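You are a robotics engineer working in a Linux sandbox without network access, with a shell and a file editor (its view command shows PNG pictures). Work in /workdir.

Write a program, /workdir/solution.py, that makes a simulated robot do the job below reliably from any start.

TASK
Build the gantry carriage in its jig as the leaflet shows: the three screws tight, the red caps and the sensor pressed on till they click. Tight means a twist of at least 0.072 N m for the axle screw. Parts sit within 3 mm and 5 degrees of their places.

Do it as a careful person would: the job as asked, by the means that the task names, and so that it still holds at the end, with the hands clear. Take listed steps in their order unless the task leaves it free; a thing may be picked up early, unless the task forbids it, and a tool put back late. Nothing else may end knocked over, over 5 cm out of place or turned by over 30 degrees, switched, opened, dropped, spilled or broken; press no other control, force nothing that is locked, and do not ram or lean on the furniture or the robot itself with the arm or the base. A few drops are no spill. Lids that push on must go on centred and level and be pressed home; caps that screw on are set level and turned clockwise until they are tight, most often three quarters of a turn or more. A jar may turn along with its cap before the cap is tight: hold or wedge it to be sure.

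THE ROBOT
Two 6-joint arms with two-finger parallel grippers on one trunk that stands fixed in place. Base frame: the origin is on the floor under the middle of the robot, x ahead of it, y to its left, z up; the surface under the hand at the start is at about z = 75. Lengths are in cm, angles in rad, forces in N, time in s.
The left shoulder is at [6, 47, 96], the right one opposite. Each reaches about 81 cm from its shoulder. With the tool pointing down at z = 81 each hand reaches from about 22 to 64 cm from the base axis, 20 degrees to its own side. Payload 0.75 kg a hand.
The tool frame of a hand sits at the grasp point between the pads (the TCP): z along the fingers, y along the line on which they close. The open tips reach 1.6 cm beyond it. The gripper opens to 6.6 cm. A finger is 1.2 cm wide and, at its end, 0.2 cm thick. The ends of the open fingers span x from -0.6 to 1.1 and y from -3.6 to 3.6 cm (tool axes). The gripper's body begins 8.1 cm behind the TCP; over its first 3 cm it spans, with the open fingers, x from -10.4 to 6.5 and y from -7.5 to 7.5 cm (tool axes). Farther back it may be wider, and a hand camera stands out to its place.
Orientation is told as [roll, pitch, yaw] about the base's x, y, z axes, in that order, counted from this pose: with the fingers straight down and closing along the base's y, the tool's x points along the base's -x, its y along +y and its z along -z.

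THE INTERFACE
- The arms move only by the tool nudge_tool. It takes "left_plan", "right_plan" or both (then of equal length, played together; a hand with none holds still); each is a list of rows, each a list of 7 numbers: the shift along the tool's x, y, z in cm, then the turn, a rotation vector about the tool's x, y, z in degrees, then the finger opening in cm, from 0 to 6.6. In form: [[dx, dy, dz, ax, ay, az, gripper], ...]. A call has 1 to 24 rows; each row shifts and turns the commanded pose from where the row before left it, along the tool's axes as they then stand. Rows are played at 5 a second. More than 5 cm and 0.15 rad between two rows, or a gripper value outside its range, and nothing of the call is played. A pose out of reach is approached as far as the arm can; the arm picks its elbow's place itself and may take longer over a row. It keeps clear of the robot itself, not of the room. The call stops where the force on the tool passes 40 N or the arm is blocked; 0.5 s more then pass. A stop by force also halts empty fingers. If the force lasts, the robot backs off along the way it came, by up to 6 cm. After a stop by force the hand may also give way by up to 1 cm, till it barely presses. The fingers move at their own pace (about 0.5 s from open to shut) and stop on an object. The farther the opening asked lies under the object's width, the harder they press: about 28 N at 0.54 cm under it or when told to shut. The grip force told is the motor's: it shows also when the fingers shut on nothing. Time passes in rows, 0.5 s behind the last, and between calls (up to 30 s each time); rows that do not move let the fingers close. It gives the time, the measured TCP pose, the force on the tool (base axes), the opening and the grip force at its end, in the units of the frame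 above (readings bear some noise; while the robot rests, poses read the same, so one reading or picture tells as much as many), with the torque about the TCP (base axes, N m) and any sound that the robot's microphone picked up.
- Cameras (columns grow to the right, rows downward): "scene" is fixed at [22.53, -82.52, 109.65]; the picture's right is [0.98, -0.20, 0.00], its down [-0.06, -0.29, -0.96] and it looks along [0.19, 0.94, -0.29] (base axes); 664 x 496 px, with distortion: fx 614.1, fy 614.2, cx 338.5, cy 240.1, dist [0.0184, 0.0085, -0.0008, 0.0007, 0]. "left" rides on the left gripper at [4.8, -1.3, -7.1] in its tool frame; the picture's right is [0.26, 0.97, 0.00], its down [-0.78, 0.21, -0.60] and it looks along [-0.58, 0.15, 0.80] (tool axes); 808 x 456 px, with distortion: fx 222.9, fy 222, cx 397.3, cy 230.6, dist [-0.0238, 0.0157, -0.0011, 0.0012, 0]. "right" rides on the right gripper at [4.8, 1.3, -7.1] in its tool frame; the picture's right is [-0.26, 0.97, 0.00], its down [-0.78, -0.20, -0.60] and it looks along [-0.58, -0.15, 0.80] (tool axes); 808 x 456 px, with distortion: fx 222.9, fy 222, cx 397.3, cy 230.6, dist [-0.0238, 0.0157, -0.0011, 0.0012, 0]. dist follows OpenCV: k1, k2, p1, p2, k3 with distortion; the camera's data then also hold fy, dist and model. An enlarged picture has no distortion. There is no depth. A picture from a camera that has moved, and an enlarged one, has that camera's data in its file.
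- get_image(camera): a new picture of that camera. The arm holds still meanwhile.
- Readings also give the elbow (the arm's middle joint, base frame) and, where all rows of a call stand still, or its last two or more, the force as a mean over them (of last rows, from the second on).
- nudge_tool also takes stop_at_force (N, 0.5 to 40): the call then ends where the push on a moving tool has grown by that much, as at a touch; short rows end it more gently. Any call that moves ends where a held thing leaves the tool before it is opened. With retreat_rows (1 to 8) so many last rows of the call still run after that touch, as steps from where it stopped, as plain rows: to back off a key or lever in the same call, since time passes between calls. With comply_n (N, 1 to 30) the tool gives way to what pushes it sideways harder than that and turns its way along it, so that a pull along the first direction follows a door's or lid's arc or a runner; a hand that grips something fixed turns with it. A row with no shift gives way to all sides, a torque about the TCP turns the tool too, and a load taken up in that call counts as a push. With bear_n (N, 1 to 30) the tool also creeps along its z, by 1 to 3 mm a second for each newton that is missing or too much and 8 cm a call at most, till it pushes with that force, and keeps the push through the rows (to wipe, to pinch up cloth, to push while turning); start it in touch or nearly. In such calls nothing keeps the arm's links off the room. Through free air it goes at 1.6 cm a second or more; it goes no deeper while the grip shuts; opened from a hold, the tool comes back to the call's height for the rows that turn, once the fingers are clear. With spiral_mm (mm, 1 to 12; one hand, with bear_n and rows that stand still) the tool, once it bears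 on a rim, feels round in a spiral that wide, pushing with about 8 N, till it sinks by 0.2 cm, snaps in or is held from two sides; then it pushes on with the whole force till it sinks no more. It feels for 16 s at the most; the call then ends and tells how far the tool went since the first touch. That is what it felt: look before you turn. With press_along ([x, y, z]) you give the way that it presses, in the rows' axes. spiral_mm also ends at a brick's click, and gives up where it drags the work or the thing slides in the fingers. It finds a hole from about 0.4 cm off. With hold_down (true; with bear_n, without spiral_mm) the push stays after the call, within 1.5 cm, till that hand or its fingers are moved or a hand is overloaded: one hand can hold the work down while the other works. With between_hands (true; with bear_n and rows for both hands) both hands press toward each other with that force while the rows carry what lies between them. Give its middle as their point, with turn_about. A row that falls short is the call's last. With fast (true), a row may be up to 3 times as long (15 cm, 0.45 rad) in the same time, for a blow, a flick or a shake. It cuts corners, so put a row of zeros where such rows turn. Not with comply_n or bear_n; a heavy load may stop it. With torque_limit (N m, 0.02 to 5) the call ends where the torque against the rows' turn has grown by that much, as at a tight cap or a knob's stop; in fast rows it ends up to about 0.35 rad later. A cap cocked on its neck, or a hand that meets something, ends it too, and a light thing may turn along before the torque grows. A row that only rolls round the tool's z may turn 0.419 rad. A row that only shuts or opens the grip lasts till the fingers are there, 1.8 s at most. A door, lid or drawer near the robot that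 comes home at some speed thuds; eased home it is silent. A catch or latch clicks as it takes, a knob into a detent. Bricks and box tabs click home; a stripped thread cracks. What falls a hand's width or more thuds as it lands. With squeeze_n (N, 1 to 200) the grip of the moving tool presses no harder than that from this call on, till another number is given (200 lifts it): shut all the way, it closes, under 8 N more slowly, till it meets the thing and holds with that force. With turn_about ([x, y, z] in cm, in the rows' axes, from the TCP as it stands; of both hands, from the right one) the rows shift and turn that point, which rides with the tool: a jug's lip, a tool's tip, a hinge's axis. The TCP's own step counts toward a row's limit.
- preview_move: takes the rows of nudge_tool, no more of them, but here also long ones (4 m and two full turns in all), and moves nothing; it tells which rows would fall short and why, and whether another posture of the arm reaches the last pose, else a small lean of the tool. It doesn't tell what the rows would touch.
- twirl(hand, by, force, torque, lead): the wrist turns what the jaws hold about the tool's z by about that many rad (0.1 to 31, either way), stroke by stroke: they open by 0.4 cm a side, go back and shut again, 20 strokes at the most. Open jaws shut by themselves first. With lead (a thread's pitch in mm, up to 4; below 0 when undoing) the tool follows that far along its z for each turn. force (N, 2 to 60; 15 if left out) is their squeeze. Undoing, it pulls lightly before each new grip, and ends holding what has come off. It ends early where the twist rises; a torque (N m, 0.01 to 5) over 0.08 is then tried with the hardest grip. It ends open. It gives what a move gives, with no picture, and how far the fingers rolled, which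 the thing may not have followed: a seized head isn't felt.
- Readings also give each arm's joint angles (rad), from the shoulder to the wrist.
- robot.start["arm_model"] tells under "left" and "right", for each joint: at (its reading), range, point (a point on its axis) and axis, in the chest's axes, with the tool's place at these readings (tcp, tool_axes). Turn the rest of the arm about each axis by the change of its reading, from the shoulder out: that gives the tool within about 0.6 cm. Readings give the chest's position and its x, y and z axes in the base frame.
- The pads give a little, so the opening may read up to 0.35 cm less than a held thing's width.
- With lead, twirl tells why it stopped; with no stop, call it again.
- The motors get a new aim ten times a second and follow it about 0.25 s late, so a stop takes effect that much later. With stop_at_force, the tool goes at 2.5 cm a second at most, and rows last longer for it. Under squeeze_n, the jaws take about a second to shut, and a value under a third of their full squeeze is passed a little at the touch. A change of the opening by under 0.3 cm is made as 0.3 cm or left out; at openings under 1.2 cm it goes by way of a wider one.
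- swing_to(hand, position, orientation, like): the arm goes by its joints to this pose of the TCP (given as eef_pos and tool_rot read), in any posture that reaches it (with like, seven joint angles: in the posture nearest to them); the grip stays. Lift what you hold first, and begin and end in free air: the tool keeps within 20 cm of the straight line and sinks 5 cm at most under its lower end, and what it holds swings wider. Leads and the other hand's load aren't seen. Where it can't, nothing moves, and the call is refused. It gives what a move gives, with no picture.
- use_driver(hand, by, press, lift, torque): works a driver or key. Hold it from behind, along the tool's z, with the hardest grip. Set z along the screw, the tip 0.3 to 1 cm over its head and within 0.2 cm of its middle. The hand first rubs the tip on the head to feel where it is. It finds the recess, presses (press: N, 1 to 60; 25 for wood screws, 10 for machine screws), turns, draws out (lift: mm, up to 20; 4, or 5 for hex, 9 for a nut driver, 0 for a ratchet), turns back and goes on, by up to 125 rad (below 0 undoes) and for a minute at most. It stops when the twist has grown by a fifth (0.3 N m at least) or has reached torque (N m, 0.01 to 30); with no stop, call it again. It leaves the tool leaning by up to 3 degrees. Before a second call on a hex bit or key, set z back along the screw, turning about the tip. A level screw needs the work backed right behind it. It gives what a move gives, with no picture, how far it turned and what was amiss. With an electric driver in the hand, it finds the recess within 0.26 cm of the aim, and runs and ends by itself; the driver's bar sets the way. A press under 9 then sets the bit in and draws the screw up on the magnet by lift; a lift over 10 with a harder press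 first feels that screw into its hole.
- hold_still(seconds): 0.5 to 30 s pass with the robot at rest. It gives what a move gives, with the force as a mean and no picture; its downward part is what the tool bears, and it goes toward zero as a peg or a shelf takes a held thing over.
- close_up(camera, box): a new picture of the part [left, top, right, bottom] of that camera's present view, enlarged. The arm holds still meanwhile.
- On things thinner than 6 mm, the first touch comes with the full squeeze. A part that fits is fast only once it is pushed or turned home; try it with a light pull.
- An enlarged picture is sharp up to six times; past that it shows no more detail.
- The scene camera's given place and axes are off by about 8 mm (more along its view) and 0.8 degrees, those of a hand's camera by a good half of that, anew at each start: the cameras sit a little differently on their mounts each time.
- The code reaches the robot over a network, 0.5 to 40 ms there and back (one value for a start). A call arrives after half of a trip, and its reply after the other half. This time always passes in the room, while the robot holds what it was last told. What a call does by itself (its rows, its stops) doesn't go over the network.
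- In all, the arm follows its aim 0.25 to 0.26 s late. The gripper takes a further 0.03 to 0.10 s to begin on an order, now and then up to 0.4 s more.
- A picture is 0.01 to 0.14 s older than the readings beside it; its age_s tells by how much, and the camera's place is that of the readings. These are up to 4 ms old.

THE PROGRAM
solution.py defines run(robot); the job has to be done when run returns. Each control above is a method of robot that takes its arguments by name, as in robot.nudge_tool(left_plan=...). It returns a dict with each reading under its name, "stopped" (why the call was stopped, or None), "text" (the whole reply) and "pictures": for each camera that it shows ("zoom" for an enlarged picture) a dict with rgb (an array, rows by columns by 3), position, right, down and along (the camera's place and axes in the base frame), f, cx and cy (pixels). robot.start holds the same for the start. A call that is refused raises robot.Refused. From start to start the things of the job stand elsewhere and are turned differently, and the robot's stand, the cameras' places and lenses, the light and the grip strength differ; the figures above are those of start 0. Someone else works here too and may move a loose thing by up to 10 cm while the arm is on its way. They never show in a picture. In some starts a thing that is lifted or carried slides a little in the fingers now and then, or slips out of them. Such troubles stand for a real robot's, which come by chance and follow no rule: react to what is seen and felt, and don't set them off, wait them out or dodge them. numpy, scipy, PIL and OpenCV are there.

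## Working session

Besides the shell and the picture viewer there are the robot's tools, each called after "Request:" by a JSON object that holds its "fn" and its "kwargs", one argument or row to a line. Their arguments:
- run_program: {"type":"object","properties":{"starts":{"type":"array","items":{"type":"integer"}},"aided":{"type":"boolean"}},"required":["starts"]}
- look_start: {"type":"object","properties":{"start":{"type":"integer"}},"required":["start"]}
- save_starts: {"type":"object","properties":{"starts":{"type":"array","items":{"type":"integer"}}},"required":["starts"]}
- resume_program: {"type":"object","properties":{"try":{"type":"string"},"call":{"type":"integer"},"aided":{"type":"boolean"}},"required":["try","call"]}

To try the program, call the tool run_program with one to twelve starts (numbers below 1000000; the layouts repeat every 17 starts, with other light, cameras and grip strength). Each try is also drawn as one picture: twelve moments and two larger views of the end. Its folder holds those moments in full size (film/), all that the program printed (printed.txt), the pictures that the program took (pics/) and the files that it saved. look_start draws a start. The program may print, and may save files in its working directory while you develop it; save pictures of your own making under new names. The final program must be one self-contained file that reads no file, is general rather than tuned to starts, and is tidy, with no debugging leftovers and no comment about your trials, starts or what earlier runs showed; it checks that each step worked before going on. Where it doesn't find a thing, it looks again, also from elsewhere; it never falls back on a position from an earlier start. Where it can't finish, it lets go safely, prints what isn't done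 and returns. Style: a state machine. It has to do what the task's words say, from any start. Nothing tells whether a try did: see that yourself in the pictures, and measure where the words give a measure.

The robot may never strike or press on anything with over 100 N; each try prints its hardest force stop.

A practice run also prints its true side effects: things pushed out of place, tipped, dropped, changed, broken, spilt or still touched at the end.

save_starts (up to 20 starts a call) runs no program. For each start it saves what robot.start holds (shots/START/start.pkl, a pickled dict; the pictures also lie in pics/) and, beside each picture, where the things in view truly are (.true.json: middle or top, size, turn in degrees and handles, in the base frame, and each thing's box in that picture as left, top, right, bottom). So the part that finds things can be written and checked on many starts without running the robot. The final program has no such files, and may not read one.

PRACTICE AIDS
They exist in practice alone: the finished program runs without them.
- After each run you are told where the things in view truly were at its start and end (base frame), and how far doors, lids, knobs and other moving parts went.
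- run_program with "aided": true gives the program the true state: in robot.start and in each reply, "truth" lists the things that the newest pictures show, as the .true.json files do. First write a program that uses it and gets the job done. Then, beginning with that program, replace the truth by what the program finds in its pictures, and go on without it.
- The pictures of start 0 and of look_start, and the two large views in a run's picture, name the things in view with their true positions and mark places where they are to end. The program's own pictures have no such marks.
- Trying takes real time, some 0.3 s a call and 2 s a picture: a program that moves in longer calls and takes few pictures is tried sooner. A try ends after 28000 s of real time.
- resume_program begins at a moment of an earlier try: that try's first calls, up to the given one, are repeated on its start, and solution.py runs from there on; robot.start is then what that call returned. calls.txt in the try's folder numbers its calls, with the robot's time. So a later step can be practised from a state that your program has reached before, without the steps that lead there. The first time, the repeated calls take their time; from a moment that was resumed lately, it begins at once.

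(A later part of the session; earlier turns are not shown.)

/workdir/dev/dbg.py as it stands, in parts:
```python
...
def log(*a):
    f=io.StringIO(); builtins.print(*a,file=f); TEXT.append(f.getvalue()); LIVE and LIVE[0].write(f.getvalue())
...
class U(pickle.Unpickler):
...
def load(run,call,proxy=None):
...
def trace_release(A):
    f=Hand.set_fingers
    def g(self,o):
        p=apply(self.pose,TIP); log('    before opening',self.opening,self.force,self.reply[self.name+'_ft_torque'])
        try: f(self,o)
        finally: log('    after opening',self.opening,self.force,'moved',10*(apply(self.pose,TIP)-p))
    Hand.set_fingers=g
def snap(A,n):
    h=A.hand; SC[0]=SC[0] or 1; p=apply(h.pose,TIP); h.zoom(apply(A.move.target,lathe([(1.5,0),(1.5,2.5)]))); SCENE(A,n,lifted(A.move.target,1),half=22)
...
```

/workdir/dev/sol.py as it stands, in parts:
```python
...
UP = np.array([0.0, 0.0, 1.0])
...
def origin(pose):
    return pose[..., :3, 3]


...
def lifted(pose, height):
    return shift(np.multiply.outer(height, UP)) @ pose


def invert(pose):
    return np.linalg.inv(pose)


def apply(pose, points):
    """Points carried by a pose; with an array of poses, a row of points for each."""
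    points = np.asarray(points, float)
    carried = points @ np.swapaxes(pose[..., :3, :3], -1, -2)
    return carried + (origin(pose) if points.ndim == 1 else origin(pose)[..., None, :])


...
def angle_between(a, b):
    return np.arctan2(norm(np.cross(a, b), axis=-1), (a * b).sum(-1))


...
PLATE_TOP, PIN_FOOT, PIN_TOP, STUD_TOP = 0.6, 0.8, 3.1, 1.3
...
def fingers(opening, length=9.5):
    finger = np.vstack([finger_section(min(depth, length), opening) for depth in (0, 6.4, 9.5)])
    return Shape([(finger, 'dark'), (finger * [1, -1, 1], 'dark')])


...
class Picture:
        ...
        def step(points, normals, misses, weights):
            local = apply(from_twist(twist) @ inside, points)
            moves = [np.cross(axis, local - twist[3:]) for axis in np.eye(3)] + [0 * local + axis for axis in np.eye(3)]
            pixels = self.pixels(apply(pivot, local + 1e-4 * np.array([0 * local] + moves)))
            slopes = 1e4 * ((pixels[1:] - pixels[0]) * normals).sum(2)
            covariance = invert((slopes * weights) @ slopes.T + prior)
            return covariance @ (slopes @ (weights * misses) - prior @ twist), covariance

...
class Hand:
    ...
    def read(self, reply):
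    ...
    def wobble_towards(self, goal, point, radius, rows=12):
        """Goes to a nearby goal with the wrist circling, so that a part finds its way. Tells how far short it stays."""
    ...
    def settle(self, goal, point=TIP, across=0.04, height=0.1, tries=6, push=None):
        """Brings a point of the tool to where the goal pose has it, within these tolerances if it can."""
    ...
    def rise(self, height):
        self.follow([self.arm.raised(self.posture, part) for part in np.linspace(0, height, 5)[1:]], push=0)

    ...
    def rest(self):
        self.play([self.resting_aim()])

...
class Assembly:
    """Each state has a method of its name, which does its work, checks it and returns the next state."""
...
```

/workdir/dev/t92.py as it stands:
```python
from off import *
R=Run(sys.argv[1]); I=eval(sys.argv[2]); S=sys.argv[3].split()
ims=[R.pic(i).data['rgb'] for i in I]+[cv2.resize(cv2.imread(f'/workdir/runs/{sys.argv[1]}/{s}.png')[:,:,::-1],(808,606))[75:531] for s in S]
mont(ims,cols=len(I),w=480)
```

```bash
cd /workdir; cat runs/073_start262/log.txt | head -50 | cut -c1-220
```

```text
FIT call 500 t 0 w 0 
      way [[40.0, -26.0, 82.0], [38.0, -10.0, 83.0], [43.0, -5.0, 83.0]] 3.5
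      pic #0
    held 0.97 [-0.57 -0.47  0.79] [-0.17 -0.43  1.41]
    unmoved 0.92
      pic #1
    support 0.92 [ 0.24 -0.27  0.12] [-0.14 -0.02  0.  ]
      step [0.01 0.85 1.74] [0.43 0.01 0.02] None [-2.6 -3.5  2.8]
      step [1.56 0.46 0.66] [ 0.03 -0.08 -0.43] None [-1.6  0.9 -0.3]
      step [-0.89  0.54  0.76] [0.08 0.03 0.11] None [ 2.5  0.7 -1.4]
      wobble [-0.84 -0.34 -1.71] [-0.12  0.11 -0.05] [-4.4 -3.9  4.5]
      wobble [-0.89 -1.44 -5.29] [-0.48  0.2  -0.27] [-1.7 -0.5  3. ]
      wobble [-1.24 -1.8  -5.15] [-0.36 -0.26  0.01] [-3.1 -2.9  7.7]
      wobble [-1.15 -2.74 -5.3 ] [-0.27 -0.49 -0.19] [-5.1 -4.7  6.7]
      pic #2
    held 0.95 [-2.14 -0.52 -1.41] [ -0.66 -12.13   1.56]
    unmoved 0.49
      pic #3
    support 0.93 [0.62 0.43 0.71] [ 0.04 -0.11 -0.  ]
    room [-0.93]
axle screw in the rear right post: the axle screw has turned too far in the fingers
```

```bash
cd /workdir/dev; cat m.py; python3 m.py "073_262:0,2" 2 800
```

```text
# m.py "run:idx,idx run:idx" cols width gamma
from off import *
ims=[]
for spec in sys.argv[1].split():
    run,idx=spec.split(':'); R=Run(run if 'start' in run else run.replace('_','_start'))
    ims+=[R.show(i%len(R.L),float(sys.argv[4]) if len(sys.argv)>4 else 1) for i in eval('np.r_[%s]'%idx.replace('-',':'))]
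mont(ims,cols=int(sys.argv[2]),w=int(sys.argv[3]))
```

View /workdir/v/a.png

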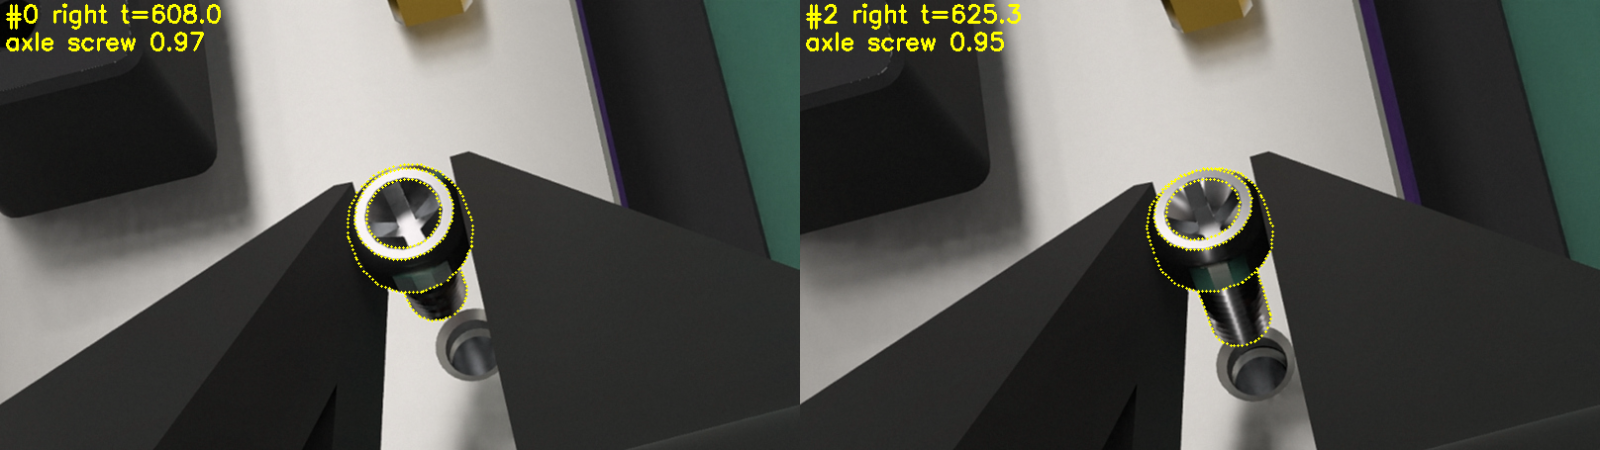

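```bash
cd /workdir/dev; cat > t94.py <<'E'
from dbg import *
import glob,re
rows=[]
for f in sorted(glob.glob('/workdir/runs/06[4-9]_start*/log.txt')+glob.glob('/workdir/runs/070_start*/log.txt')):
    run=f.split('/')[3]; L=open(f).read().splitlines(); mv=None; marks=None
    for i,l in enumerate(L):
        if l.startswith('    move '): mv=l
        if l.startswith('FIT call') and mv and 'screw' in mv:
            call=int(l.split()[2]); marks=marks or pickle.load(open(f'/workdir/runs/{run}/marks.pkl','rb'))
            try:
                u=U(io.BytesIO(zlib.decompress(marks[call]))); u.proxy=None; A=u.load()
            except Exception as e: print(run,e); continue
            blk=[]
            for x in L[i+1:]:
                if x[0]!=' ': break
                blk.append(x)
            at=[x for x in blk if 'attempts' in x]
            ih=A.in_hand
            held=[x for x in blk if x.startswith('    held')][0]; un=[x for x in blk if x.startswith('    unmoved')][0]
            v=[float(t) for t in re.findall(r'-?\d+\.\d*',held)]
            if not float(un.split()[1])>max(v[0]-0.12,0.45):
                R=Rotation.from_rotvec(np.radians(v[4:7])).as_matrix(); n=ih.copy(); n[:3,:3]=R@ih[:3,:3]; n[:3,3]+=np.array(v[1:4])/10; ih=n
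            fp=apply(invert(ih),fingers(0.85).points)
            tilt=np.degrees(angle_between(invert(ih)[:3,2],-UP)); camtop=invert(ih)[2,0]>0
            w=[x for x in blk if 'wobble' in x]
            rows.append((10*(fp[:,2].min()-0.6),round(tilt),camtop,run,mv.split()[1],at[0][12:32] if at else None,len(w),w[-1][13:34]))
for r in sorted(rows)[:45]: print('%.1f'%r[0],*r[1:])
print(len(rows),np.percentile([r[0] for r in rows],(10,25,50,75,90)))
for r in rows:
    if '262' in r[3] or '278' in r[3]: print('%.1f'%r[0],*r[1:])
E
python3 t94.py
```

```text
-1.0 54 True 070_start262 right  1 stays above 1.459 2 [-0.56 -1.08 -3.46] [
-0.8 42 True 070_start278 right  1 stays above 0.958 2 [-0.83 -0.97 -2.96] [
-0.8 51 True 070_start262 left  1 stays above 2.185 2 [-0.09  0.03 -4.19] [
-0.8 45 True 064_start201 right  1 stays above 0.633 2 [-0.57 -0.25 -2.63] [
-0.8 41 True 070_start281 left  1 stays above 0.350 2 [-0.48  0.71 -2.35] [
-0.6 47 True 064_start237 right  1 stays above 0.845 2 [-0.31 -0.11 -2.85] [
-0.5 53 True 070_start278 right  1 stays above 1.260 2 [-1.03  0.01 -3.26] [
-0.5 42 True 070_start263 right  1 stays above 0.765 2 [ 0.47 -0.23 -2.77] [
-0.4 46 True 070_start269 right  1 stays above 0.306 2 [-0.1   0.32 -2.31] [
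-0.4 54 True 064_start190 left  1 stays above -0.11 2 [ 0.61 -0.01 -1.89] [
-0.4 56 True 064_start208 right  1 stays above 0.599 2 [-0.32  0.39 -2.6 ] [
-0.3 50 True 064_start190 right  1 stays above 0.468 2 [-0.32  0.26 -2.47] [
-0.3 46 True 070_start256 right  1 stays above 0.674 2 [-1.42 -0.18 -2.67] [
-0.3 41 True 070_start262 right  5 stays above 1.157 6 [-1.06 -1.45 -3.16] [
-0.3 49 True 064_start197 right  1 stays above 1.173 2 [-0.21 -0.02 -3.17] [
-0.2 44 True 064_start184 right  1 stays above 0.431 2 [-0.52 -0.78 -2.43] [
0.0 38 True 068_start250 left  1 stays above 0.569 2 [ 1.19  0.73 -2.57] [
0.1 44 True 068_start253 right  2 stays above 0.166 3 [ 0.2   0.13 -2.17] [
0.1 46 True 064_start237 left  1 stays above 0.185 2 [ 0.22 -0.17 -2.19] [
0.1 50 True 064_start197 right  1 stays above 0.389 2 [-0.7   0.26 -2.39] [
0.1 37 True 064_start187 right  1 stays above 0.101 2 [ 0.46  0.37 -2.1 ] [
0.1 40 True 068_start239 right  1 stays above 0.338 2 [ 0.28 -0.12 -2.34] [
0.1 50 True 070_start281 right  1 stays above 0.153 2 [ 0.    0.17 -2.15] [
0.2 41 True 070_start255 left  1 stays above 0.438 2 [-0.63  0.86 -2.44] [
0.2 51 True 064_start213 right  1 stays above 0.747 2 [-0.45 -0.49 -2.75] [
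0.2 45 True 068_start247 right  1 stays above -0.43 2 [-0.06 -0.74 -1.57] [
0.2 40 True 068_start242 right  1 stays above 0.520 2 [ 0.06 -0.26 -2.52] [
0.2 45 True 070_start278 left  1 stays above -0.09 2 [ 0.5   0.58 -1.9 ] [
0.3 35 True 064_start201 right  1 stays above 0.081 2 [ 0.12  0.4  -2.08] [
0.4 50 True 064_start194 left  1 stays above 0.311 2 [-0.98  0.02 -2.31] [
0.4 29 True 064_start194 right  1 stays above -0.34 2 [-0.81  0.53 -1.65] [
0.4 43 True 064_start188 right  1 stays above -0.52 2 [-0.13 -0.25 -1.47] [
0.4 52 True 070_start275 right  1 stays above 0.354 2 [-0.1  -0.82 -2.35] [
0.5 40 True 070_start276 right  1 stays above 0.101 2 [-0.21  0.34 -2.1 ] [
0.5 41 True 068_start251 right  1 stays above -0.20 2 [ 0.59 -0.16 -1.8 ] [
0.5 36 False 068_start244 right  1 stays above -0.55 2 [-0.22 -0.2  -1.45] [
0.6 55 True 064_start194 right  1 stays above 0.217 2 [-0.58  0.11 -2.22] [
0.6 35 True 064_start188 right  1 stays above 0.463 2 [ 0.52  0.22 -2.46] [
0.6 57 True 070_start260 right  1 stays above 0.516 2 [-0.65  0.67 -2.52] [
0.6 54 True 068_start241 left  1 stays above 0.267 2 [-0.31  0.56 -2.27] [
0.6 50 True 068_start254 left  1 stays above -0.22 2 [ 0.1  -0.23 -1.77] [
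0.7 41 True 068_start251 right  1 stays above -0.03 2 [-0.26 -0.19 -1.96] [
0.7 46 True 068_start239 right  1 stays above 2.462 2 [-0.87 -1.16 -4.46] [
0.7 45 True 070_start263 right  1 stays above -0.75 2 [ 0.35  0.12 -1.25] [
0.7 44 True 064_start192 left  1 stays above -0.18 2 [ 0.27 -0.04 -1.81] [
108 [-0.34  0.24  1.05  1.68  2.39]
-0.8 51 True 070_start262 left  1 stays above 2.185 2 [-0.09  0.03 -4.19] [
-1.0 54 True 070_start262 right  1 stays above 1.459 2 [-0.56 -1.08 -3.46] [
-0.3 41 True 070_start262 right  5 stays above 1.157 6 [-1.06 -1.45 -3.16] [
0.2 45 True 070_start278 left  1 stays above -0.09 2 [ 0.5   0.58 -1.9 ] [
-0.8 42 True 070_start278 right  1 stays above 0.958 2 [-0.83 -0.97 -2.96] [
-0.5 53 True 070_start278 right  1 stays above 1.260 2 [-1.03  0.01 -3.26] [
```

```bash
cd /workdir; cat >> dev/dbg.py <<'E'
def variantB(A):
    trace_release(A); f=Assembly.let_go; fi=Assembly.feel_in
    def feel(self,tool):
        hand, point, lead_in = self.hand, origin(self.in_hand), self.step.lead_in
        hand.settle(lifted(tool, lead_in + 0.25), point, across=0.12, height=0.12, tries=3)
        clear=apply(invert(self.in_hand),fingers(0.85).points)[:,2].min()-PLATE_TOP; up=max(0.2-clear,0); log('    clear',clear)
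        if hand.wobble_towards(lifted(tool, lead_in - 0.45), point, 0.1) > 0.22: return False
        snap(A,'in')
        hand.settle(lifted(tool,up),point,across=0.06,height=0.1,tries=3,push=0); hand.rest()
        return True
    Assembly.feel_in=feel
    def g(self):
        snap(A,'pre'); f(self); snap(A,'open')
        self.hand.rise(0.8); snap(A,'up')
    Assembly.let_go=g
E
dev/rs 070_start262 500 "A.state.name in ('STEP_DONE','RECOVER','LOOK_AGAIN')" "LIMIT[0]=1500; variantB(A)"
```

```text
(no output)
```

Request:
{"fn": "resume_program", "kwargs": {
  "try": "070_start262",
  "call": 500
}}

```text
start 262: the program ran to its end; ended at 619 s after 23 calls; force stops 0; side effects: none; picture: runs/074_start262/film.png
truly, at the start (base frame, cm): round spacer middle [27.1, 2.2, 75.5], turned 119.0 degrees; round spacer middle [56.4, 29.0, 75.5], turned -1.0 degrees; hexagon spacer middle [52.9, 12.8, 75.5], turned -88.0 degrees; round spacer middle [56.9, 33.7, 75.5], turned -107.0 degrees; round spacer middle [48.8, 34.8, 75.5], turned -19.0 degrees; hexagon spacer middle [48.2, -4.6, 75.5], turned 109.0 degrees; guide wheel middle [52.4, 23.4, 75.5], turned 45.0 degrees; guide wheel middle [55.8, -8.0, 75.5], turned -102.0 degrees; guide wheel middle [39.8, 35.1, 75.5], turned 111.0 degrees; tool plate middle [35.1, 22.2, 76.6], turned -98.0 degrees; belt idler middle [28.1, 10.6, 75.7], turned 122.0 degrees; belt idler middle [50.1, -10.5, 75.7], turned 78.0 degrees; axle screw middle [57.2, 7.6, 75.3], turned -50.0 degrees; axle screw middle [28.7, -11.0, 75.3], turned -27.0 degrees; axle screw middle [40.6, -32.4, 75.3], turned 95.0 degrees; idler cap middle [23.5, 3.5, 75.5], turned 110.0 degrees
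truly, at the end (base frame, cm): round spacer middle [43.2, -3.3, 76.9], turned -59.0 degrees; round spacer middle [43.1, -3.4, 79.0], turned -158.0 degrees; hexagon spacer middle [35.9, 0.8, 76.9], turned -30.0 degrees; guide wheel middle [43.1, -3.4, 77.9], turned 143.0 degrees; guide wheel middle [36.0, 0.9, 77.9], turned -107.0 degrees; guide wheel middle [43.2, 5.0, 77.9], turned -173.0 degrees; tool plate middle [39.6, 0.9, 81.0], turned -90.0 degrees; belt idler middle [28.1, 10.6, 75.7], turned 122.0 degrees; belt idler middle [50.1, -10.5, 75.7], turned 78.0 degrees; axle screw middle [43.2, 5.0, 80.3], turned 46.0 degrees; axle screw middle [28.7, -11.0, 75.3], turned -27.0 degrees; axle screw middle [43.1, -3.4, 80.3], turned -76.0 degrees; idler cap middle [23.5, 3.5, 75.5], turned 110.0 degrees; idler cap middle [36.4, -23.3, 75.5], turned 18.0 degrees; home sensor middle [52.9, -0.2, 75.8], turned -173.0 degrees; axle plate middle [39.5, 0.8, 77.7], turned -90.0 degrees
truly, parts that move: way bar (green end pushed in: it drives in; red: o slides from -5 (shut) to 5 (open) mm: 5 at the start, 5 to 5 on the way, 5 at the end; electric cross screwdriver shaft turns from 0 (shut) to 360 (open) degrees: -0 at the start, -0 to -0 on the way, -0 at the end
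left 12 STEP_DONE calls 523 cpu 3 wall 52 recov 0 | head 0.96 [-0.   -0.09 -0.01]
```

```bash
cd /workdir; cat runs/074_start262/log.txt | head -50 | cut -c1-220; cd dev; python3 t92.py 074_start262 "[2,3,4,5]" "sc01in sc02pre sc03open sc04up"
```

```text
FIT call 500 t 0 w 0 
      way [[40.0, -26.0, 82.0], [38.0, -10.0, 83.0], [43.0, -5.0, 83.0]] 3.5
      pic #0
    held 0.97 [-0.56 -0.46  0.77] [ 0.18 -0.43  1.12]
    unmoved 0.92
      pic #1
    support 0.92 [0.42 0.06 1.21] [ 0.07 -0.03 -0.05]
      step [0.92 0.15 1.12] [ 0.3  -0.08 -0.2 ] None [-2.3 -0.8  2.7]
    clear -0.19716777761581217
      wobble [-0.96  0.09 -0.93] [0.27 0.09 0.08] [-6.1 -6.2  5.9]
      pic #2
      scene sc01in
      step [ 0.26 -0.27  0.19] [-0.12 -0.04 -0.64] 0 [-1.2 -0.7 -1.8]
    attempts 1 stays above 4.199736544936172
      pic #3
      scene sc02pre
    before opening 0.78 [ 0.6  0.4 -2. ] [-0.07, 0.03, 0.03]
    after opening 1.78 [-2.48 -1.66 -0.86] moved [-1.07  0.47  0.5 ]
      pic #4
      scene sc03open
      pic #5
      scene sc04up
INSPECT call 520 t 618.2 w 49 
      pic #6
    support 0.92 [0.4  0.52 1.06] [ 0.13 -0.07 -0.07]
      pic #7
    head 0.96 [-0.   -0.09 -0.01]
```

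View /workdir/v/a.png

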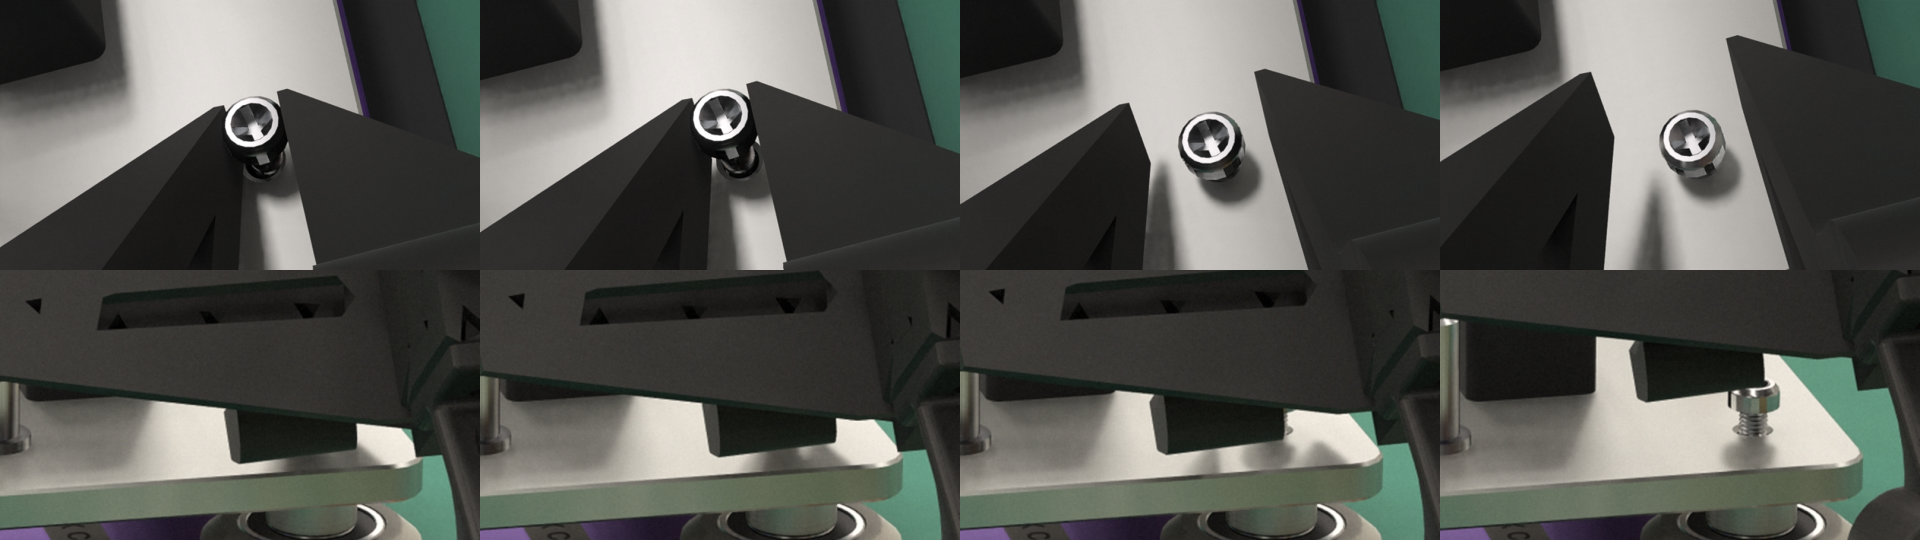

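```bash
cd /workdir; grep -h "slipped\|leaves the tool\|left the tool\|thud" runs/06[1-9]_start*/log.txt runs/070_start*/log.txt | sed 's/[0-9]\+/N/g' | cut -c1-150 | sort | uniq -c | sort -rn | head -20; echo; for f in runs/06[4-9]_start*/log.txt runs/070_start*/log.txt; do grep -B1 "^RECOVER call" $f | grep -v "^RECOVER\|^--" | sed "s|^|$(echo $f | cut -d/ -f2) |" | cut -c1-140 | uniq -c | head -5; done
```

```text
      4       !! N stopped in row N (right hand): the held thing left the tool; the comma []
      3 laying the parts ready: the right arm was stopped: stopped in row N (right hand): the held thing left the tool; the commanded pose is now the measured
      2 guide wheel on the front post: the left arm was stopped: stopped in row N (left hand): the held thing left the tool; the commanded pose is now the mea
      2       !! N stopped in row N (left hand): the held thing left the tool; the comman []
      2       !! N stopped in row N (left hand): the held thing left the tool; the comma []
      1 taking the electric driver: the right arm was stopped: stopped in row N (right hand): the held thing left the tool; the commanded pose is now the meas
      1 laying the parts ready: the axle screw has slipped out of the fingers
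      1 guide wheel on the rear left post: the left arm was stopped: stopped in row N (left hand): the held thing left the tool; the commanded pose is now the
      1 axle screw in the front post: the right arm was stopped: stopped in row N (right hand): the held thing left the tool; the commanded pose is now the me
      1 axle screw in the front post: the left arm was stopped: stopped in row N (left hand): the held thing left the tool; the commanded pose is now the meas
      1       !! N stopped in row N (right hand): the held thing left the tool; the comm []

      1 064_start190 upper round spacer on the rear right post: the round spacer was not gripped
      1 064_start192 belt idler on the right pin: the belt idler was not gripped
      1 064_start208 upper round spacer on the rear right post: the right arm was stopped: stopped in row 12 (right hand): the force on the tool pas
      1 064_start213 laying the parts ready: the fingertips are held up above the mat
      1 064_start237 guide wheel on the front post: the guide wheel was not gripped
      1 065_start190 laying the parts ready: the fingertips are held up above the mat
      1 068_start241 taking the electric driver: the right arm was stopped: stopped in row 8 (right hand): the force on the tool passed its limit at
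      2 068_start241 taking the electric driver: the bit sticks in the screw
      1 068_start241 taking the electric driver: the right arm was stopped: stopped in row 11 (right hand): the held thing left the tool; the comman
      1 068_start244 lower round spacer on the rear left post: the round spacer does not sit between the fingers
      1 068_start244 guide wheel on the front post: the left arm was stopped: stopped in row 24 (left hand): the held thing left the tool; the comma
      2 068_start244 upper round spacer on the rear left post: the round spacer does not sit between the fingers
      1 068_start249 guide wheel on the front post: the left arm was stopped: stopped in row 4 (left hand): the held thing left the tool; the comman
      1 070_start262 axle screw in the rear right post: the axle screw is not in its place
      1 070_start263 lower round spacer on the rear left post: the round spacer has turned too far in the fingers
      1 070_start275 laying the parts ready: the right arm was stopped: stopped in row 1 (right hand): the held thing left the tool; the commanded p
      1 070_start278 axle screw in the front post: the axle screw is not in its place
     16 070_start278 axle screw in the front post: the axle screw does not sit between the fingers
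      1 070_start281 laying the parts ready: the fingertips are held up above the mat
      1 070_start281 laying the parts ready: the axle screw was not gripped
      1 070_start281 laying the parts ready: the axle screw has slipped out of the fingers
```

```bash
cd /workdir/dev; cat src/30_pictures.py; cat src/65_room.py
```

```text
# --------------------------------------------------------------------------------------- pictures

@dataclass
class Match:
    """Where a shape was found in a picture, the share of its edges that showed, and the fit's covariance."""
    pose: np.ndarray
    score: float
    covariance: np.ndarray = None


def bulk(mask, radius):
    """The parts of a mask that a disc of this radius sweeps inside it, also across the picture's border."""
    rim = int(radius) + 1
    core = cv2.distanceTransform(np.pad(mask.astype(np.uint8), rim, 'edge'), cv2.DIST_L2, 5) > radius
    return cv2.distanceTransform((~core).astype(np.uint8), cv2.DIST_L2, 5)[rim:-rim, rim:-rim] < 1.05 * radius + 2


class Picture:
    """A picture of a hand's camera, placed in the room by that hand's present calibration."""

    def __init__(self, hand, data):
        self.hand, self.joints, self.opening = hand, hand.joints, hand.opening
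        self.data = data  # DEV
        self.rgb = cv2.GaussianBlur(data['rgb'].astype(np.float32), (0, 0), 0.8)
        self.size = np.array(self.rgb.shape[1::-1])
        self.focal = np.array([data['f'], data.get('fy', data['f'])], float)
        self.centre = np.array([data['cx'], data['cy']], float)
        self.distortion = np.array(data.get('dist', np.zeros(5)), float)
        self.calibration = None

    @property
    def tool(self):
        if self.calibration is not self.hand.calibration:
            self.calibration = self.hand.calibration
            self.tool_pose = self.hand.true_pose(self.joints)
        return self.tool_pose

    @property
    def camera(self):
        return self.tool @ self.hand.mount()

    def pixels(self, points):
        local = apply(invert(self.camera), points)
        x, y = np.moveaxis(local[..., :2] / np.maximum(local[..., 2:], 0.01), -1, 0)
        k1, k2, p1, p2, _ = self.distortion
        r2 = np.minimum(x * x + y * y, 6)
        gain = 1 + k1 * r2 + k2 * r2 * r2
        return np.stack([x * gain + 2 * p1 * x * y + p2 * (r2 + 2 * x * x),
                         y * gain + 2 * p2 * x * y + p1 * (r2 + 2 * y * y)], -1) * self.focal + self.centre

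    def on_level(self, pixels, z):
        """Where the rays of these pixels meet the level z."""
        lens = np.array([[self.focal[0], 0, self.centre[0]], [0, self.focal[1], self.centre[1]], [0, 0, 1]])
        flat = cv2.undistortPoints(np.asarray(pixels, float).reshape(-1, 1, 2), lens, self.distortion)[:, 0]
        rays = np.c_[flat, np.ones(len(flat))] @ self.camera[:3, :3].T
        eye = origin(self.camera)
        return eye + rays * ((z - eye[2]) / np.minimum(rays[:, 2], -1e-3))[:, None]

    def contains(self, pixels, border=4):
        return ((pixels >= border) & (pixels < self.size - border)).all(-1)

    def sample(self, image, pixels):
        return cv2.remap(image, pixels.astype(np.float32), None, cv2.INTER_LINEAR, borderMode=cv2.BORDER_REPLICATE)

    def screens(self, margin=0.15):
        """The hand's own fingers, as things that hide edges."""
        return [(fingers(self.opening), self.tool, margin)]

    def silhouette(self, things, grow=0):
        """The mask of these shapes, each given with its pose."""
        mask = np.zeros(self.rgb.shape[:2], np.uint8)
        for shape, pose, *_ in things:
            for solid in shape.solids:
                corners = self.pixels(apply(pose, solid))
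                ahead = apply(invert(self.camera) @ pose, solid)[:, 2].min() > 0.5
                if ahead or self.contains(corners, -200).any():
                    cv2.fillConvexPoly(mask, cv2.convexHull(np.clip(corners, -2e4, 2e4).round().astype(np.int32)), 1)
        return cv2.dilate(mask, np.ones((2 * grow + 1,) * 2, np.uint8)) > 0

    @cached_property
    def own_fingers(self):
        return self.silhouette(self.screens(), 6).astype(np.uint8)

    @cached_property
    def tint(self):
        """Red and blue against green, as logarithms."""
        logs = np.log(self.rgb + 6)
        return logs[..., [0, 2]] - logs[..., [1]]

    @cached_property
    def strangeness(self):
        """How far each pixel is from showing the green mat: above 1 it shows something else."""
        green = (self.tint[..., 0] < -0.25) & (abs(self.tint[..., 1] + 0.25) < 0.25)
        if green.sum() < 500:
            return np.full(green.shape, 2, np.float32)
        return np.maximum(norm(self.tint - np.median(self.tint[green], 0), axis=2) / 0.2,
                          0.3 * np.median(self.rgb[green, 1]) / (self.rgb[..., 1] + 1))

    def slide_onto(self, shape, pose, play, glossy=False, ground=False, hidden=False):
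        """Slides a shape over the bench, by so many cm at most, to cover best what is not mat.

        Of a glossy shape only the top counts, for its sides mirror the mat. The mask of further ground counts as mat,
        and that of what is hidden does not count.
        Returns the slide, and the shares of the shape and of its surroundings that then show as mat.
        """
        eye, solids = origin(self.camera), [apply(pose, solid) for solid in shape.solids]
        green = -0.75 - 5 * self.tint[..., 0] if glossy else np.maximum(1.5 - self.strangeness, ground)
        for points in solids if glossy else ():
            points[:, 2] = points[:, 2].max()
        level, cell = solids[0][:, 2].mean(), min(0.05 + 0.01 * np.ptp(shape.points), 0.2)
        drop = level - eye[2]
        shadows = [(eye + (points - eye) * drop / np.minimum(points[:, 2:] - eye[2], 0.3 * drop))[:, :2]
                   for points in solids]
        corner, reach = np.vstack(shadows).min(0) - 6 * cell, int(play / cell)
        inside = np.zeros((np.ptp(np.vstack(shadows), axis=0) / cell + 13).astype(int), np.float32)
        for shadow in shadows:
            outline = cv2.convexHull((16 * (shadow - corner)[:, ::-1] / cell).astype(np.int32))
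            cv2.fillConvexPoly(inside, outline, 1, cv2.LINE_8, 4)
        around = cv2.dilate(inside, cv2.getStructuringElement(cv2.MORPH_ELLIPSE, (11, 11))) - inside
        grid = corner + cell * (np.moveaxis(np.indices(np.add(inside.shape, 2 * reach)), 0, -1) - reach)
        pixels = self.pixels(np.insert(grid, 2, level, axis=2))
        shown = (self.contains(pixels, 1) & (self.sample(self.own_fingers | hidden, pixels) == 0)).astype(np.float32)
        mat = shown * np.clip(self.sample(green, pixels), 0, 1)
        slides = cell * (np.moveaxis(np.indices((2 * reach + 1,) * 2), 0, -1) - reach)
        votes = cv2.matchTemplate(shown / 2 - mat, inside / inside.sum() - around / around.sum(), cv2.TM_CCORR)
        best = np.unravel_index((votes - 0.02 * norm(slides, axis=2)).argmax(), votes.shape)
        shares = (cv2.matchTemplate(mat, region, cv2.TM_CCORR)[best] / region.sum() for region in (inside, around))
        return np.r_[slides[best], 0], *shares

    def blobs(self, level, known, sweep):
        """The things on the mat outside the known mask, each with its outline on the bench and its colour's name.

        With a sweep, regions that hold a disc of so many cm are left out, so that what touches them shows by itself.
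        """
        mask = cv2.morphologyEx((self.strangeness > 1).astype(np.uint8), cv2.MORPH_CLOSE, np.ones((3, 3))) & ~known
        if sweep:
            mask &= ~(self.own_fingers | bulk(mask, sweep * self.focal[0] / (origin(self.camera)[2] - level)))
        _, labels, boxes, _ = cv2.connectedComponentsWithStats(mask)
        for label, (left, top, width, height, area) in enumerate(boxes[1:], 1):
            if area >= 6 and self.contains(np.array([[left, top], [left + width, top + height]]), 2).all():
                rows, columns = np.nonzero(labels[top:top + height, left:left + width] == label)
                outline = cv2.convexHull(np.c_[columns + left, rows + top].astype(np.int32))[:, 0]
                yield self.on_level(outline, level), self.colour_name((rows + top, columns + left))

    def colour_name(self, region):
        """The colour of what is not mat in a region of the picture."""
        colours = self.rgb[region][self.strangeness[region] > 1]
        if not len(colours):
            return None
        red, green, blue = colours.mean(0)
        tests = dict(red=red > 1.4 * green, blue=blue > 1.6 * red and blue > 1.15 * green, yellow=red > 1.3 * blue,
                     black=np.percentile(colours, 75) < 0.45 * np.median(self.rgb[self.strangeness < 1, 1]), grey=True)
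        return next(name for name, passed in tests.items() if passed)

    def edge_points(self, shape, pose, screens):
        """Visible edge points of a shape, with their pixels, outward normals in the picture and colours."""
        eye = origin(self.camera)
        points, along, outward, colours = shape.visible_edges(apply(invert(pose), eye), 4 / self.focal[0])
        pixels = self.pixels(apply(pose, points))
        keep = self.contains(pixels)
        for screen, where, margin in screens:
            keep[keep] = ~screen.hides(apply(invert(where), eye), apply(invert(where) @ pose, points[keep]), margin)
        along, outward = (self.pixels(apply(pose, points + 1e-3 * d)) - pixels for d in (along, outward))
        normals = along[:, ::-1] * [1, -1] / (norm(along, axis=1)[:, None] + 1e-12)
        normals *= np.sign((normals * outward).sum(1))[:, None]
        return points[keep], pixels[keep], normals[keep], colours[keep]

    def edge_strength(self, pixels, normals, colours, reach):
        """The fitting colour step along each normal, from -reach to +reach pixels."""
        offsets = np.arange(-reach - 1, reach + 2)
        profile = self.sample(self.rgb, pixels[:, None] + offsets[:, None] * normals[:, None])
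        step = (profile[:, :-2] - profile[:, 2:]) / 2
        return np.where(colours.any(1)[:, None], (step * colours[:, None]).sum(2), norm(step, axis=2) / 2)

    def nearest_edges(self, pixels, normals, colours, reach):
        """The pixel of the best edge along each normal, and how far it can be trusted."""
        strength = self.edge_strength(pixels, normals, colours, reach)
        offsets = np.arange(1 - reach, reach)
        before, at, after = strength[:, :-2], strength[:, 1:-1], strength[:, 2:]
        peaks = np.maximum(at, 0) * ((at >= before) & (at > after))
        best = np.arange(len(pixels)), (np.sqrt(peaks) * np.exp(-0.8 * (offsets / reach) ** 2)).argmax(1)
        fine = 0.5 * (before - after)[best] / np.minimum((before - 2 * at + after)[best], -1e-6)
        offset = offsets[best[1]] + np.clip(fine, -0.5, 0.5)
        return pixels + offset[:, None] * normals, np.clip((peaks[best] - 2) / 6, 0, 1)

    def best_slide(self, pixels, normals, colours, slide):
        """The shift of all edge points together, up to so many pixels, that meets most edges."""
        reach = int(1.5 * slide) + 1
        strength = np.sqrt(np.maximum(self.edge_strength(pixels, normals, colours, reach), 0))
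        strength = cv2.blur(strength.astype(np.float32), (5, 1))
        steps = np.arange(-slide, slide + 1, max(1, slide // 15))
        shifts = np.stack(np.meshgrid(steps, steps), -1).reshape(-1, 2)
        votes = strength[np.arange(len(pixels)), (shifts @ normals.T).round().astype(int) + reach].mean(1)
        return shifts[votes.argmax()], votes.max()

    def match(self, shape, guess, sigma, screens=(), pivot=None, reach=12, slide=0):
        """Fits a shape to the edges. Sigma tells how far the guess may be off, in the pivot's frame."""
        pivot = guess if pivot is None else pivot
        inside, prior = invert(pivot) @ guess, np.diag(sigma ** -2.0)
        twist, pose = np.zeros(6), guess

        def step(points, normals, misses, weights):
            local = apply(from_twist(twist) @ inside, points)
            moves = [np.cross(axis, local - twist[3:]) for axis in np.eye(3)] + [0 * local + axis for axis in np.eye(3)]
            pixels = self.pixels(apply(pivot, local + 1e-4 * np.array([0 * local] + moves)))
            slopes = 1e4 * ((pixels[1:] - pixels[0]) * normals).sum(2)
            covariance = invert((slopes * weights) @ slopes.T + prior)
            return covariance @ (slopes @ (weights * misses) - prior @ twist), covariance

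        blur = shape.blur * self.focal[0] / norm(origin(guess) - origin(self.camera))
        spans = [max(round(reach * k), 3, int(2 + blur)) for k in (1, 1, 0.67, 0.5, 0.33, 0, 0)]
        for span in [0] + spans if slide else spans:
            points, pixels, normals, colours = self.edge_points(shape, pose, screens)
            if len(points) < 10:
                return Match(guess, 0.0)
            if span:
                targets, trust = self.nearest_edges(pixels, normals, colours, span)
            else:
                targets, trust = pixels + self.best_slide(pixels, normals, colours, slide)[0], 1
            for width in (1.2 * span, 0.8 * span, 0.55 * span) if span else (None,):
                misses = ((targets - self.pixels(apply(pose, points))) * normals).sum(1)
                weights = 0.15 if width is None else np.maximum(1 - (misses / width) ** 2, 0) ** 2 * (3 / width) ** 2
                change, covariance = step(points, normals, misses, trust * weights * min(1, 60 / len(points)))
                twist = twist + change
                pose = pivot @ from_twist(twist) @ inside
        return Match(pose, float(((abs(misses) < 1 + blur) & (trust > 0.2)).mean()), covariance)

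    def best_match(self, shape, guesses, sigma, **options):
        return max((self.match(shape, guess, sigma, **options) for guess in guesses), key=lambda match: match.score)


class ScrewFinder:
    """Finds a screw on the mat or the jig's dark base, which it mirrors save where it throws the view upward."""
    NORMALS = np.cross(SCREW_FACETS[:, 2] - SCREW_FACETS[:, 0], SCREW_FACETS[:, 3] - SCREW_FACETS[:, 1])
    NORMALS /= norm(NORMALS, axis=1)[:, None]
    RECESS = SCREW_FACETS[:, :, 2].min(1) > SCREW_LENGTH

    def __init__(self, picture, point, screens, jig):
        """Cuts a window of 100 x 100 pixels around a point out of the picture."""
        self.picture, self.jig, self.middle = picture, jig, picture.pixels(point)
        self.scale = 25 * norm(point - origin(picture.camera)) / picture.focal[0]  # window pixels per pixel
        window = self.middle + (np.stack(np.meshgrid(np.arange(100), np.arange(100)), -1) - 50) / self.scale
        hidden = picture.silhouette([*screens, (JIG_TOP, jig)], 3)
        base = picture.silhouette([(JIG_BASE, jig)]) & ~hidden
        shine, red = np.clip(picture.strangeness - 0.5, 0, 1), picture.rgb[..., 0]
        if base.any():
            near = ndimage.distance_transform_edt(~base) < 15 / self.scale
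            shine[near] *= np.clip(2.5 * (red[near] / (np.median(red[base]) + 1) - 1.25), 0, 1)
        self.shown = 1 - picture.sample((hidden | bulk(shine > 0.5, 17 / self.scale)).astype(np.float32), window)
        self.seen = cv2.GaussianBlur(picture.sample(shine, window), (0, 0), 1.2) * self.shown

    def draw(self, pose):
        """How a screw at this pose would shine in the window."""
        view = SCREW.middle - apply(invert(pose), origin(self.picture.camera))
        facing = self.NORMALS @ view / norm(view)
        rising = (view / norm(view) - 2 * facing[:, None] * self.NORMALS) @ pose[2, :3]
        shade = np.where(self.RECESS, 1, np.clip(0.5 + 2 * rising, 0, 1))
        pixels = self.picture.pixels(apply(pose, SCREW_FACETS))
        corners = (16 * (100 + 2 * self.scale * (pixels - self.middle))).astype(np.int32)
        drawn = np.zeros((200, 200), np.float32)
        for k in np.flatnonzero(facing < 0)[::1 if view[2] < 0 else -1]:
            cv2.fillConvexPoly(drawn, corners[k], float(shade[k]), cv2.LINE_8, 4)
        return cv2.GaussianBlur(drawn, (0, 0), 2.4)[::2, ::2]

    def difference(self, pose):
        drawn = self.draw(pose)
        ends = apply(invert(self.jig) @ pose, np.outer((0, SCREW_LENGTH), UP))[:, :2]
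        tip_on_base, head_on_base = (abs(ends) < JIG_BASE.points.max(0)[:2]).all(1)
        unlikely = head_on_base or tip_on_base != (pose[2, 2] < 0)  # only the base can raise its tip
        wrong = (drawn * self.shown - self.seen) ** 2 + 0.4 * (drawn * (1 - self.shown)) ** 2
        return wrong.sum() / ((drawn ** 2).sum() + (self.seen ** 2).sum() + 1e-6) + 0.12 * unlikely

    def slid(self, guess):
        """The guess, slid to where it covers most of what shines."""
        drawn = self.draw(guess)[22:78, 22:78].copy()
        votes = (2 * cv2.matchTemplate(self.seen, drawn, cv2.TM_CCORR)
                 - cv2.matchTemplate(self.shown, drawn ** 2, cv2.TM_CCORR))
        slide = (np.array(cv2.minMaxLoc(votes)[3]) - 22) / self.scale
        before, after = self.picture.on_level([self.middle, self.middle + slide], origin(guess)[2])
        return min(guess, shift(after - before) @ guess, key=self.difference)

    def refined(self, guess):
        pivot = shift(apply(guess, SCREW.middle))

        def moved(move):
            return pivot @ shift([move[0], move[1], 0]) @ turn(2, move[2]) @ invert(pivot) @ guess

        fit = minimize(lambda move: self.difference(moved(move)), np.zeros(3), method='Nelder-Mead',
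                       options=dict(initial_simplex=0.2 * np.eye(4, 3), xatol=0.005, fatol=0.001))
        return Match(moved(fit.x), 1 - 1.5 * fit.fun)

    def best_match(self, guesses):
        likely = sorted(map(self.slid, guesses), key=self.difference)[:3]
        return max(map(self.refined, likely), key=lambda match: match.score)


# ------------------------------------------------------------------------------------------- room

def cloud(points, beside, below):
    """Points with the room that each needs sideways and underneath."""
    return np.c_[points, np.full((len(points), 2), (beside, below))]


def lattice(*spans):
    return np.array(list(itertools.product(*(np.linspace(a, b, 2 + int((b - a) / 2.6)) for a, b in spans))))


def gripper_cloud(hand, opening, tight=False):
    """The surface of a hand's fingers, body and camera in its tool frame, with the usual or the least margins."""
    layers = []
    for depth in (0, 0.3, 0.7, 1.2, 1.8, 2.5, 3.3, 4.2, 5.2, 6.3, 7.5, 8.7):
        corners = finger_section(depth, opening)
        finger = np.vstack([corners, (corners[:2] + corners[2:]) / 2])
        layers.append(cloud(np.vstack([finger, finger * [1, -1, 1]]), min(0.12 + 0.1 * depth, 0.7),
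                            min(0.15 * depth - 0.05, 0.7)))
    camera = apply(hand.nominal_mount, lattice((-1.1, 1.1), (-1.1, 1.1), (-2.2, 0.3)))
    rail, tail = lattice((-2.6, 2.5), (-7.5, 7.5), (-10, -8.1)), lattice((-10.4, -5), (-2.2, 2.2), (-13, -9.6))
    wrist = np.outer((-14, -17, -20), UP)
    surface = np.vstack(layers + [cloud(np.vstack([camera, rail, tail]), 0.7, 0.8), cloud(wrist, 4, 4)])
    if tight:
        surface[:, 3:] -= np.clip(0.75 * surface[:, 3:], 0, 0.6)
    return surface


class Relief:
    """The room between the things: for every height, the distance to the nearest thing that stands higher."""
    CORNER, CELL = np.array([-4.0, -62.0]), 0.25
    FAR_SIDE = 34  # beyond this the other arm is parked

    def __init__(self, bench, *without, to_come=()):
        self.level = bench.level
        x, y = np.meshgrid(np.arange(self.CORNER[0], Carving.CORNER[0]), np.arange(-61.5, 62), indexing='ij')
        robot = np.where((abs(abs(y) - 47) < 12) & (x < 14), 22.0, 10.5)
        heights = np.kron(np.vstack([robot, bench.carving.heights(bench.things())]), np.ones((4, 4)))
        solids = [apply(pose, solid) for shape, pose in (*bench.things(without), *to_come) for solid in shape.solids]
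        known = np.zeros_like(heights)
        for solid in sorted(solids, key=lambda solid: solid[:, 2].max()):
            corners = 16 * ((solid[:, :2] - self.CORNER) / self.CELL - 0.5)
            cv2.fillConvexPoly(known, cv2.convexHull(corners[:, ::-1].round().astype(np.int32)),
                               round(solid[:, 2].max() - self.level, 1), cv2.LINE_8, 4)
        heights = np.maximum(heights, known)
        self.heights = np.unique(heights)
        self.distances = np.full((len(self.heights) + 1,) + heights.shape, -3, np.float32)
        for distances, height in zip(self.distances[1:], self.heights):
            outside, inside = (cv2.distanceTransform(side.astype(np.uint8), cv2.DIST_L2, 5)
                               for side in (heights <= height, heights > height))
            distances[:] = outside - np.clip(inside - 1, 0, 3)

    def distance(self, points):
        i, j = (np.clip((points[..., k] - self.CORNER[k]) / self.CELL, 0, self.distances.shape[k + 1] - 1).astype(int)
                for k in (0, 1))
        return self.CELL * self.distances[np.searchsorted(self.heights, points[..., 2] - self.level), i, j]

    def room(self, hand, postures, surface, slack=0.0):
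        """How much farther the hand and its forearm could go sideways in each posture; below 0 they may touch."""
        _, _, elbow, wrist, _, _, tool = hand.arm.frames(postures)
        forearm = np.stack([(1 - k) * origin(wrist) + k * origin(elbow) for k in (0.2, 0.4, 0.6)], -2)
        points = np.concatenate([apply(tool, surface[:, :3]), forearm], -2)
        beside, below = np.vstack([surface[:, 3:], np.full((3, 2), 5.0)]).T[:, None] + np.reshape(slack, (-1, 1))
        points[..., 2] -= below
        return (np.minimum(self.distance(points), self.FAR_SIDE + hand.side * points[..., 1]) - beside).min(-1)

    def route(self, hand, target, surface):
        """A short and low way to a posture that keeps clear of everything, and the stride to take it with."""
        ends = np.array([hand.posture, target])
        room_at_ends = min(0, *self.room(hand, ends, surface))

        def corners(postures):
            return apply(hand.arm.pose(postures), np.array([TIP, [-10, 0, -8]]))

        def free(starts, stops, count, squeeze=0.13):
            path = np.linspace(starts, stops, count + 2)[1:-1].reshape(-1, 6)
            from_ends = norm(corners(path)[:, None] - corners(ends), axis=3).max(2).min(1)
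            room = self.room(hand, path, surface, np.clip(0.3 * from_ends - 0.5, 0, slack))
            return (room.reshape(count, -1) >= room_at_ends - squeeze).all(0)

        sideways = np.vstack([np.zeros(3), circle(7, 0, corners=8), circle(16, 0, corners=8)])
        offsets = (sideways + np.outer((0, 2.5, 5, 9, 14, 20, 26), UP)[:, None]).reshape(-1, 3)
        swings = np.array([(waist, -shoulder, 0, 0, 0, 0) for waist in (0, -0.1, 0.1) for shoulder in (0.1, 0.25, 0.5)])
        exits = [np.clip(np.vstack([hand.arm.solve(shift(offsets) @ hand.arm.pose(end)), end + swings]),
                         hand.arm.LOWEST, hand.arm.HIGHEST) for end in ends]
        exits = [near[np.isfinite(near).all(1)] for near in exits]
        for slack, squeeze_out, stride in ((1.6, 0.13, 3.5), (0.5, 0.13, 1.2), (0.2, 0.6, 1.0)):
            first, second = exits[0][free(ends[0], exits[0], 16, squeeze_out)], exits[1][free(ends[1], exits[1], 16)]
            ways = np.stack(np.broadcast_arrays(ends[0], first[:, None], second, ends[1]), 2).reshape(-1, 4, 6)
            ways = ways[norm(np.diff(corners(ways)[:, :, 0], axis=1), axis=2).sum(1).argsort()]
            for batch in np.split(ways, range(20, len(ways), 200)):
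                for count in (1, 4, 12):
                    batch = batch[free(batch[:, 1], batch[:, 2], count)]
                for way in batch:
                    if free(way[1], way[2], 80):
                        return way[1:], stride
        raise NoWay(f'the {hand.name} hand has no free way')
```

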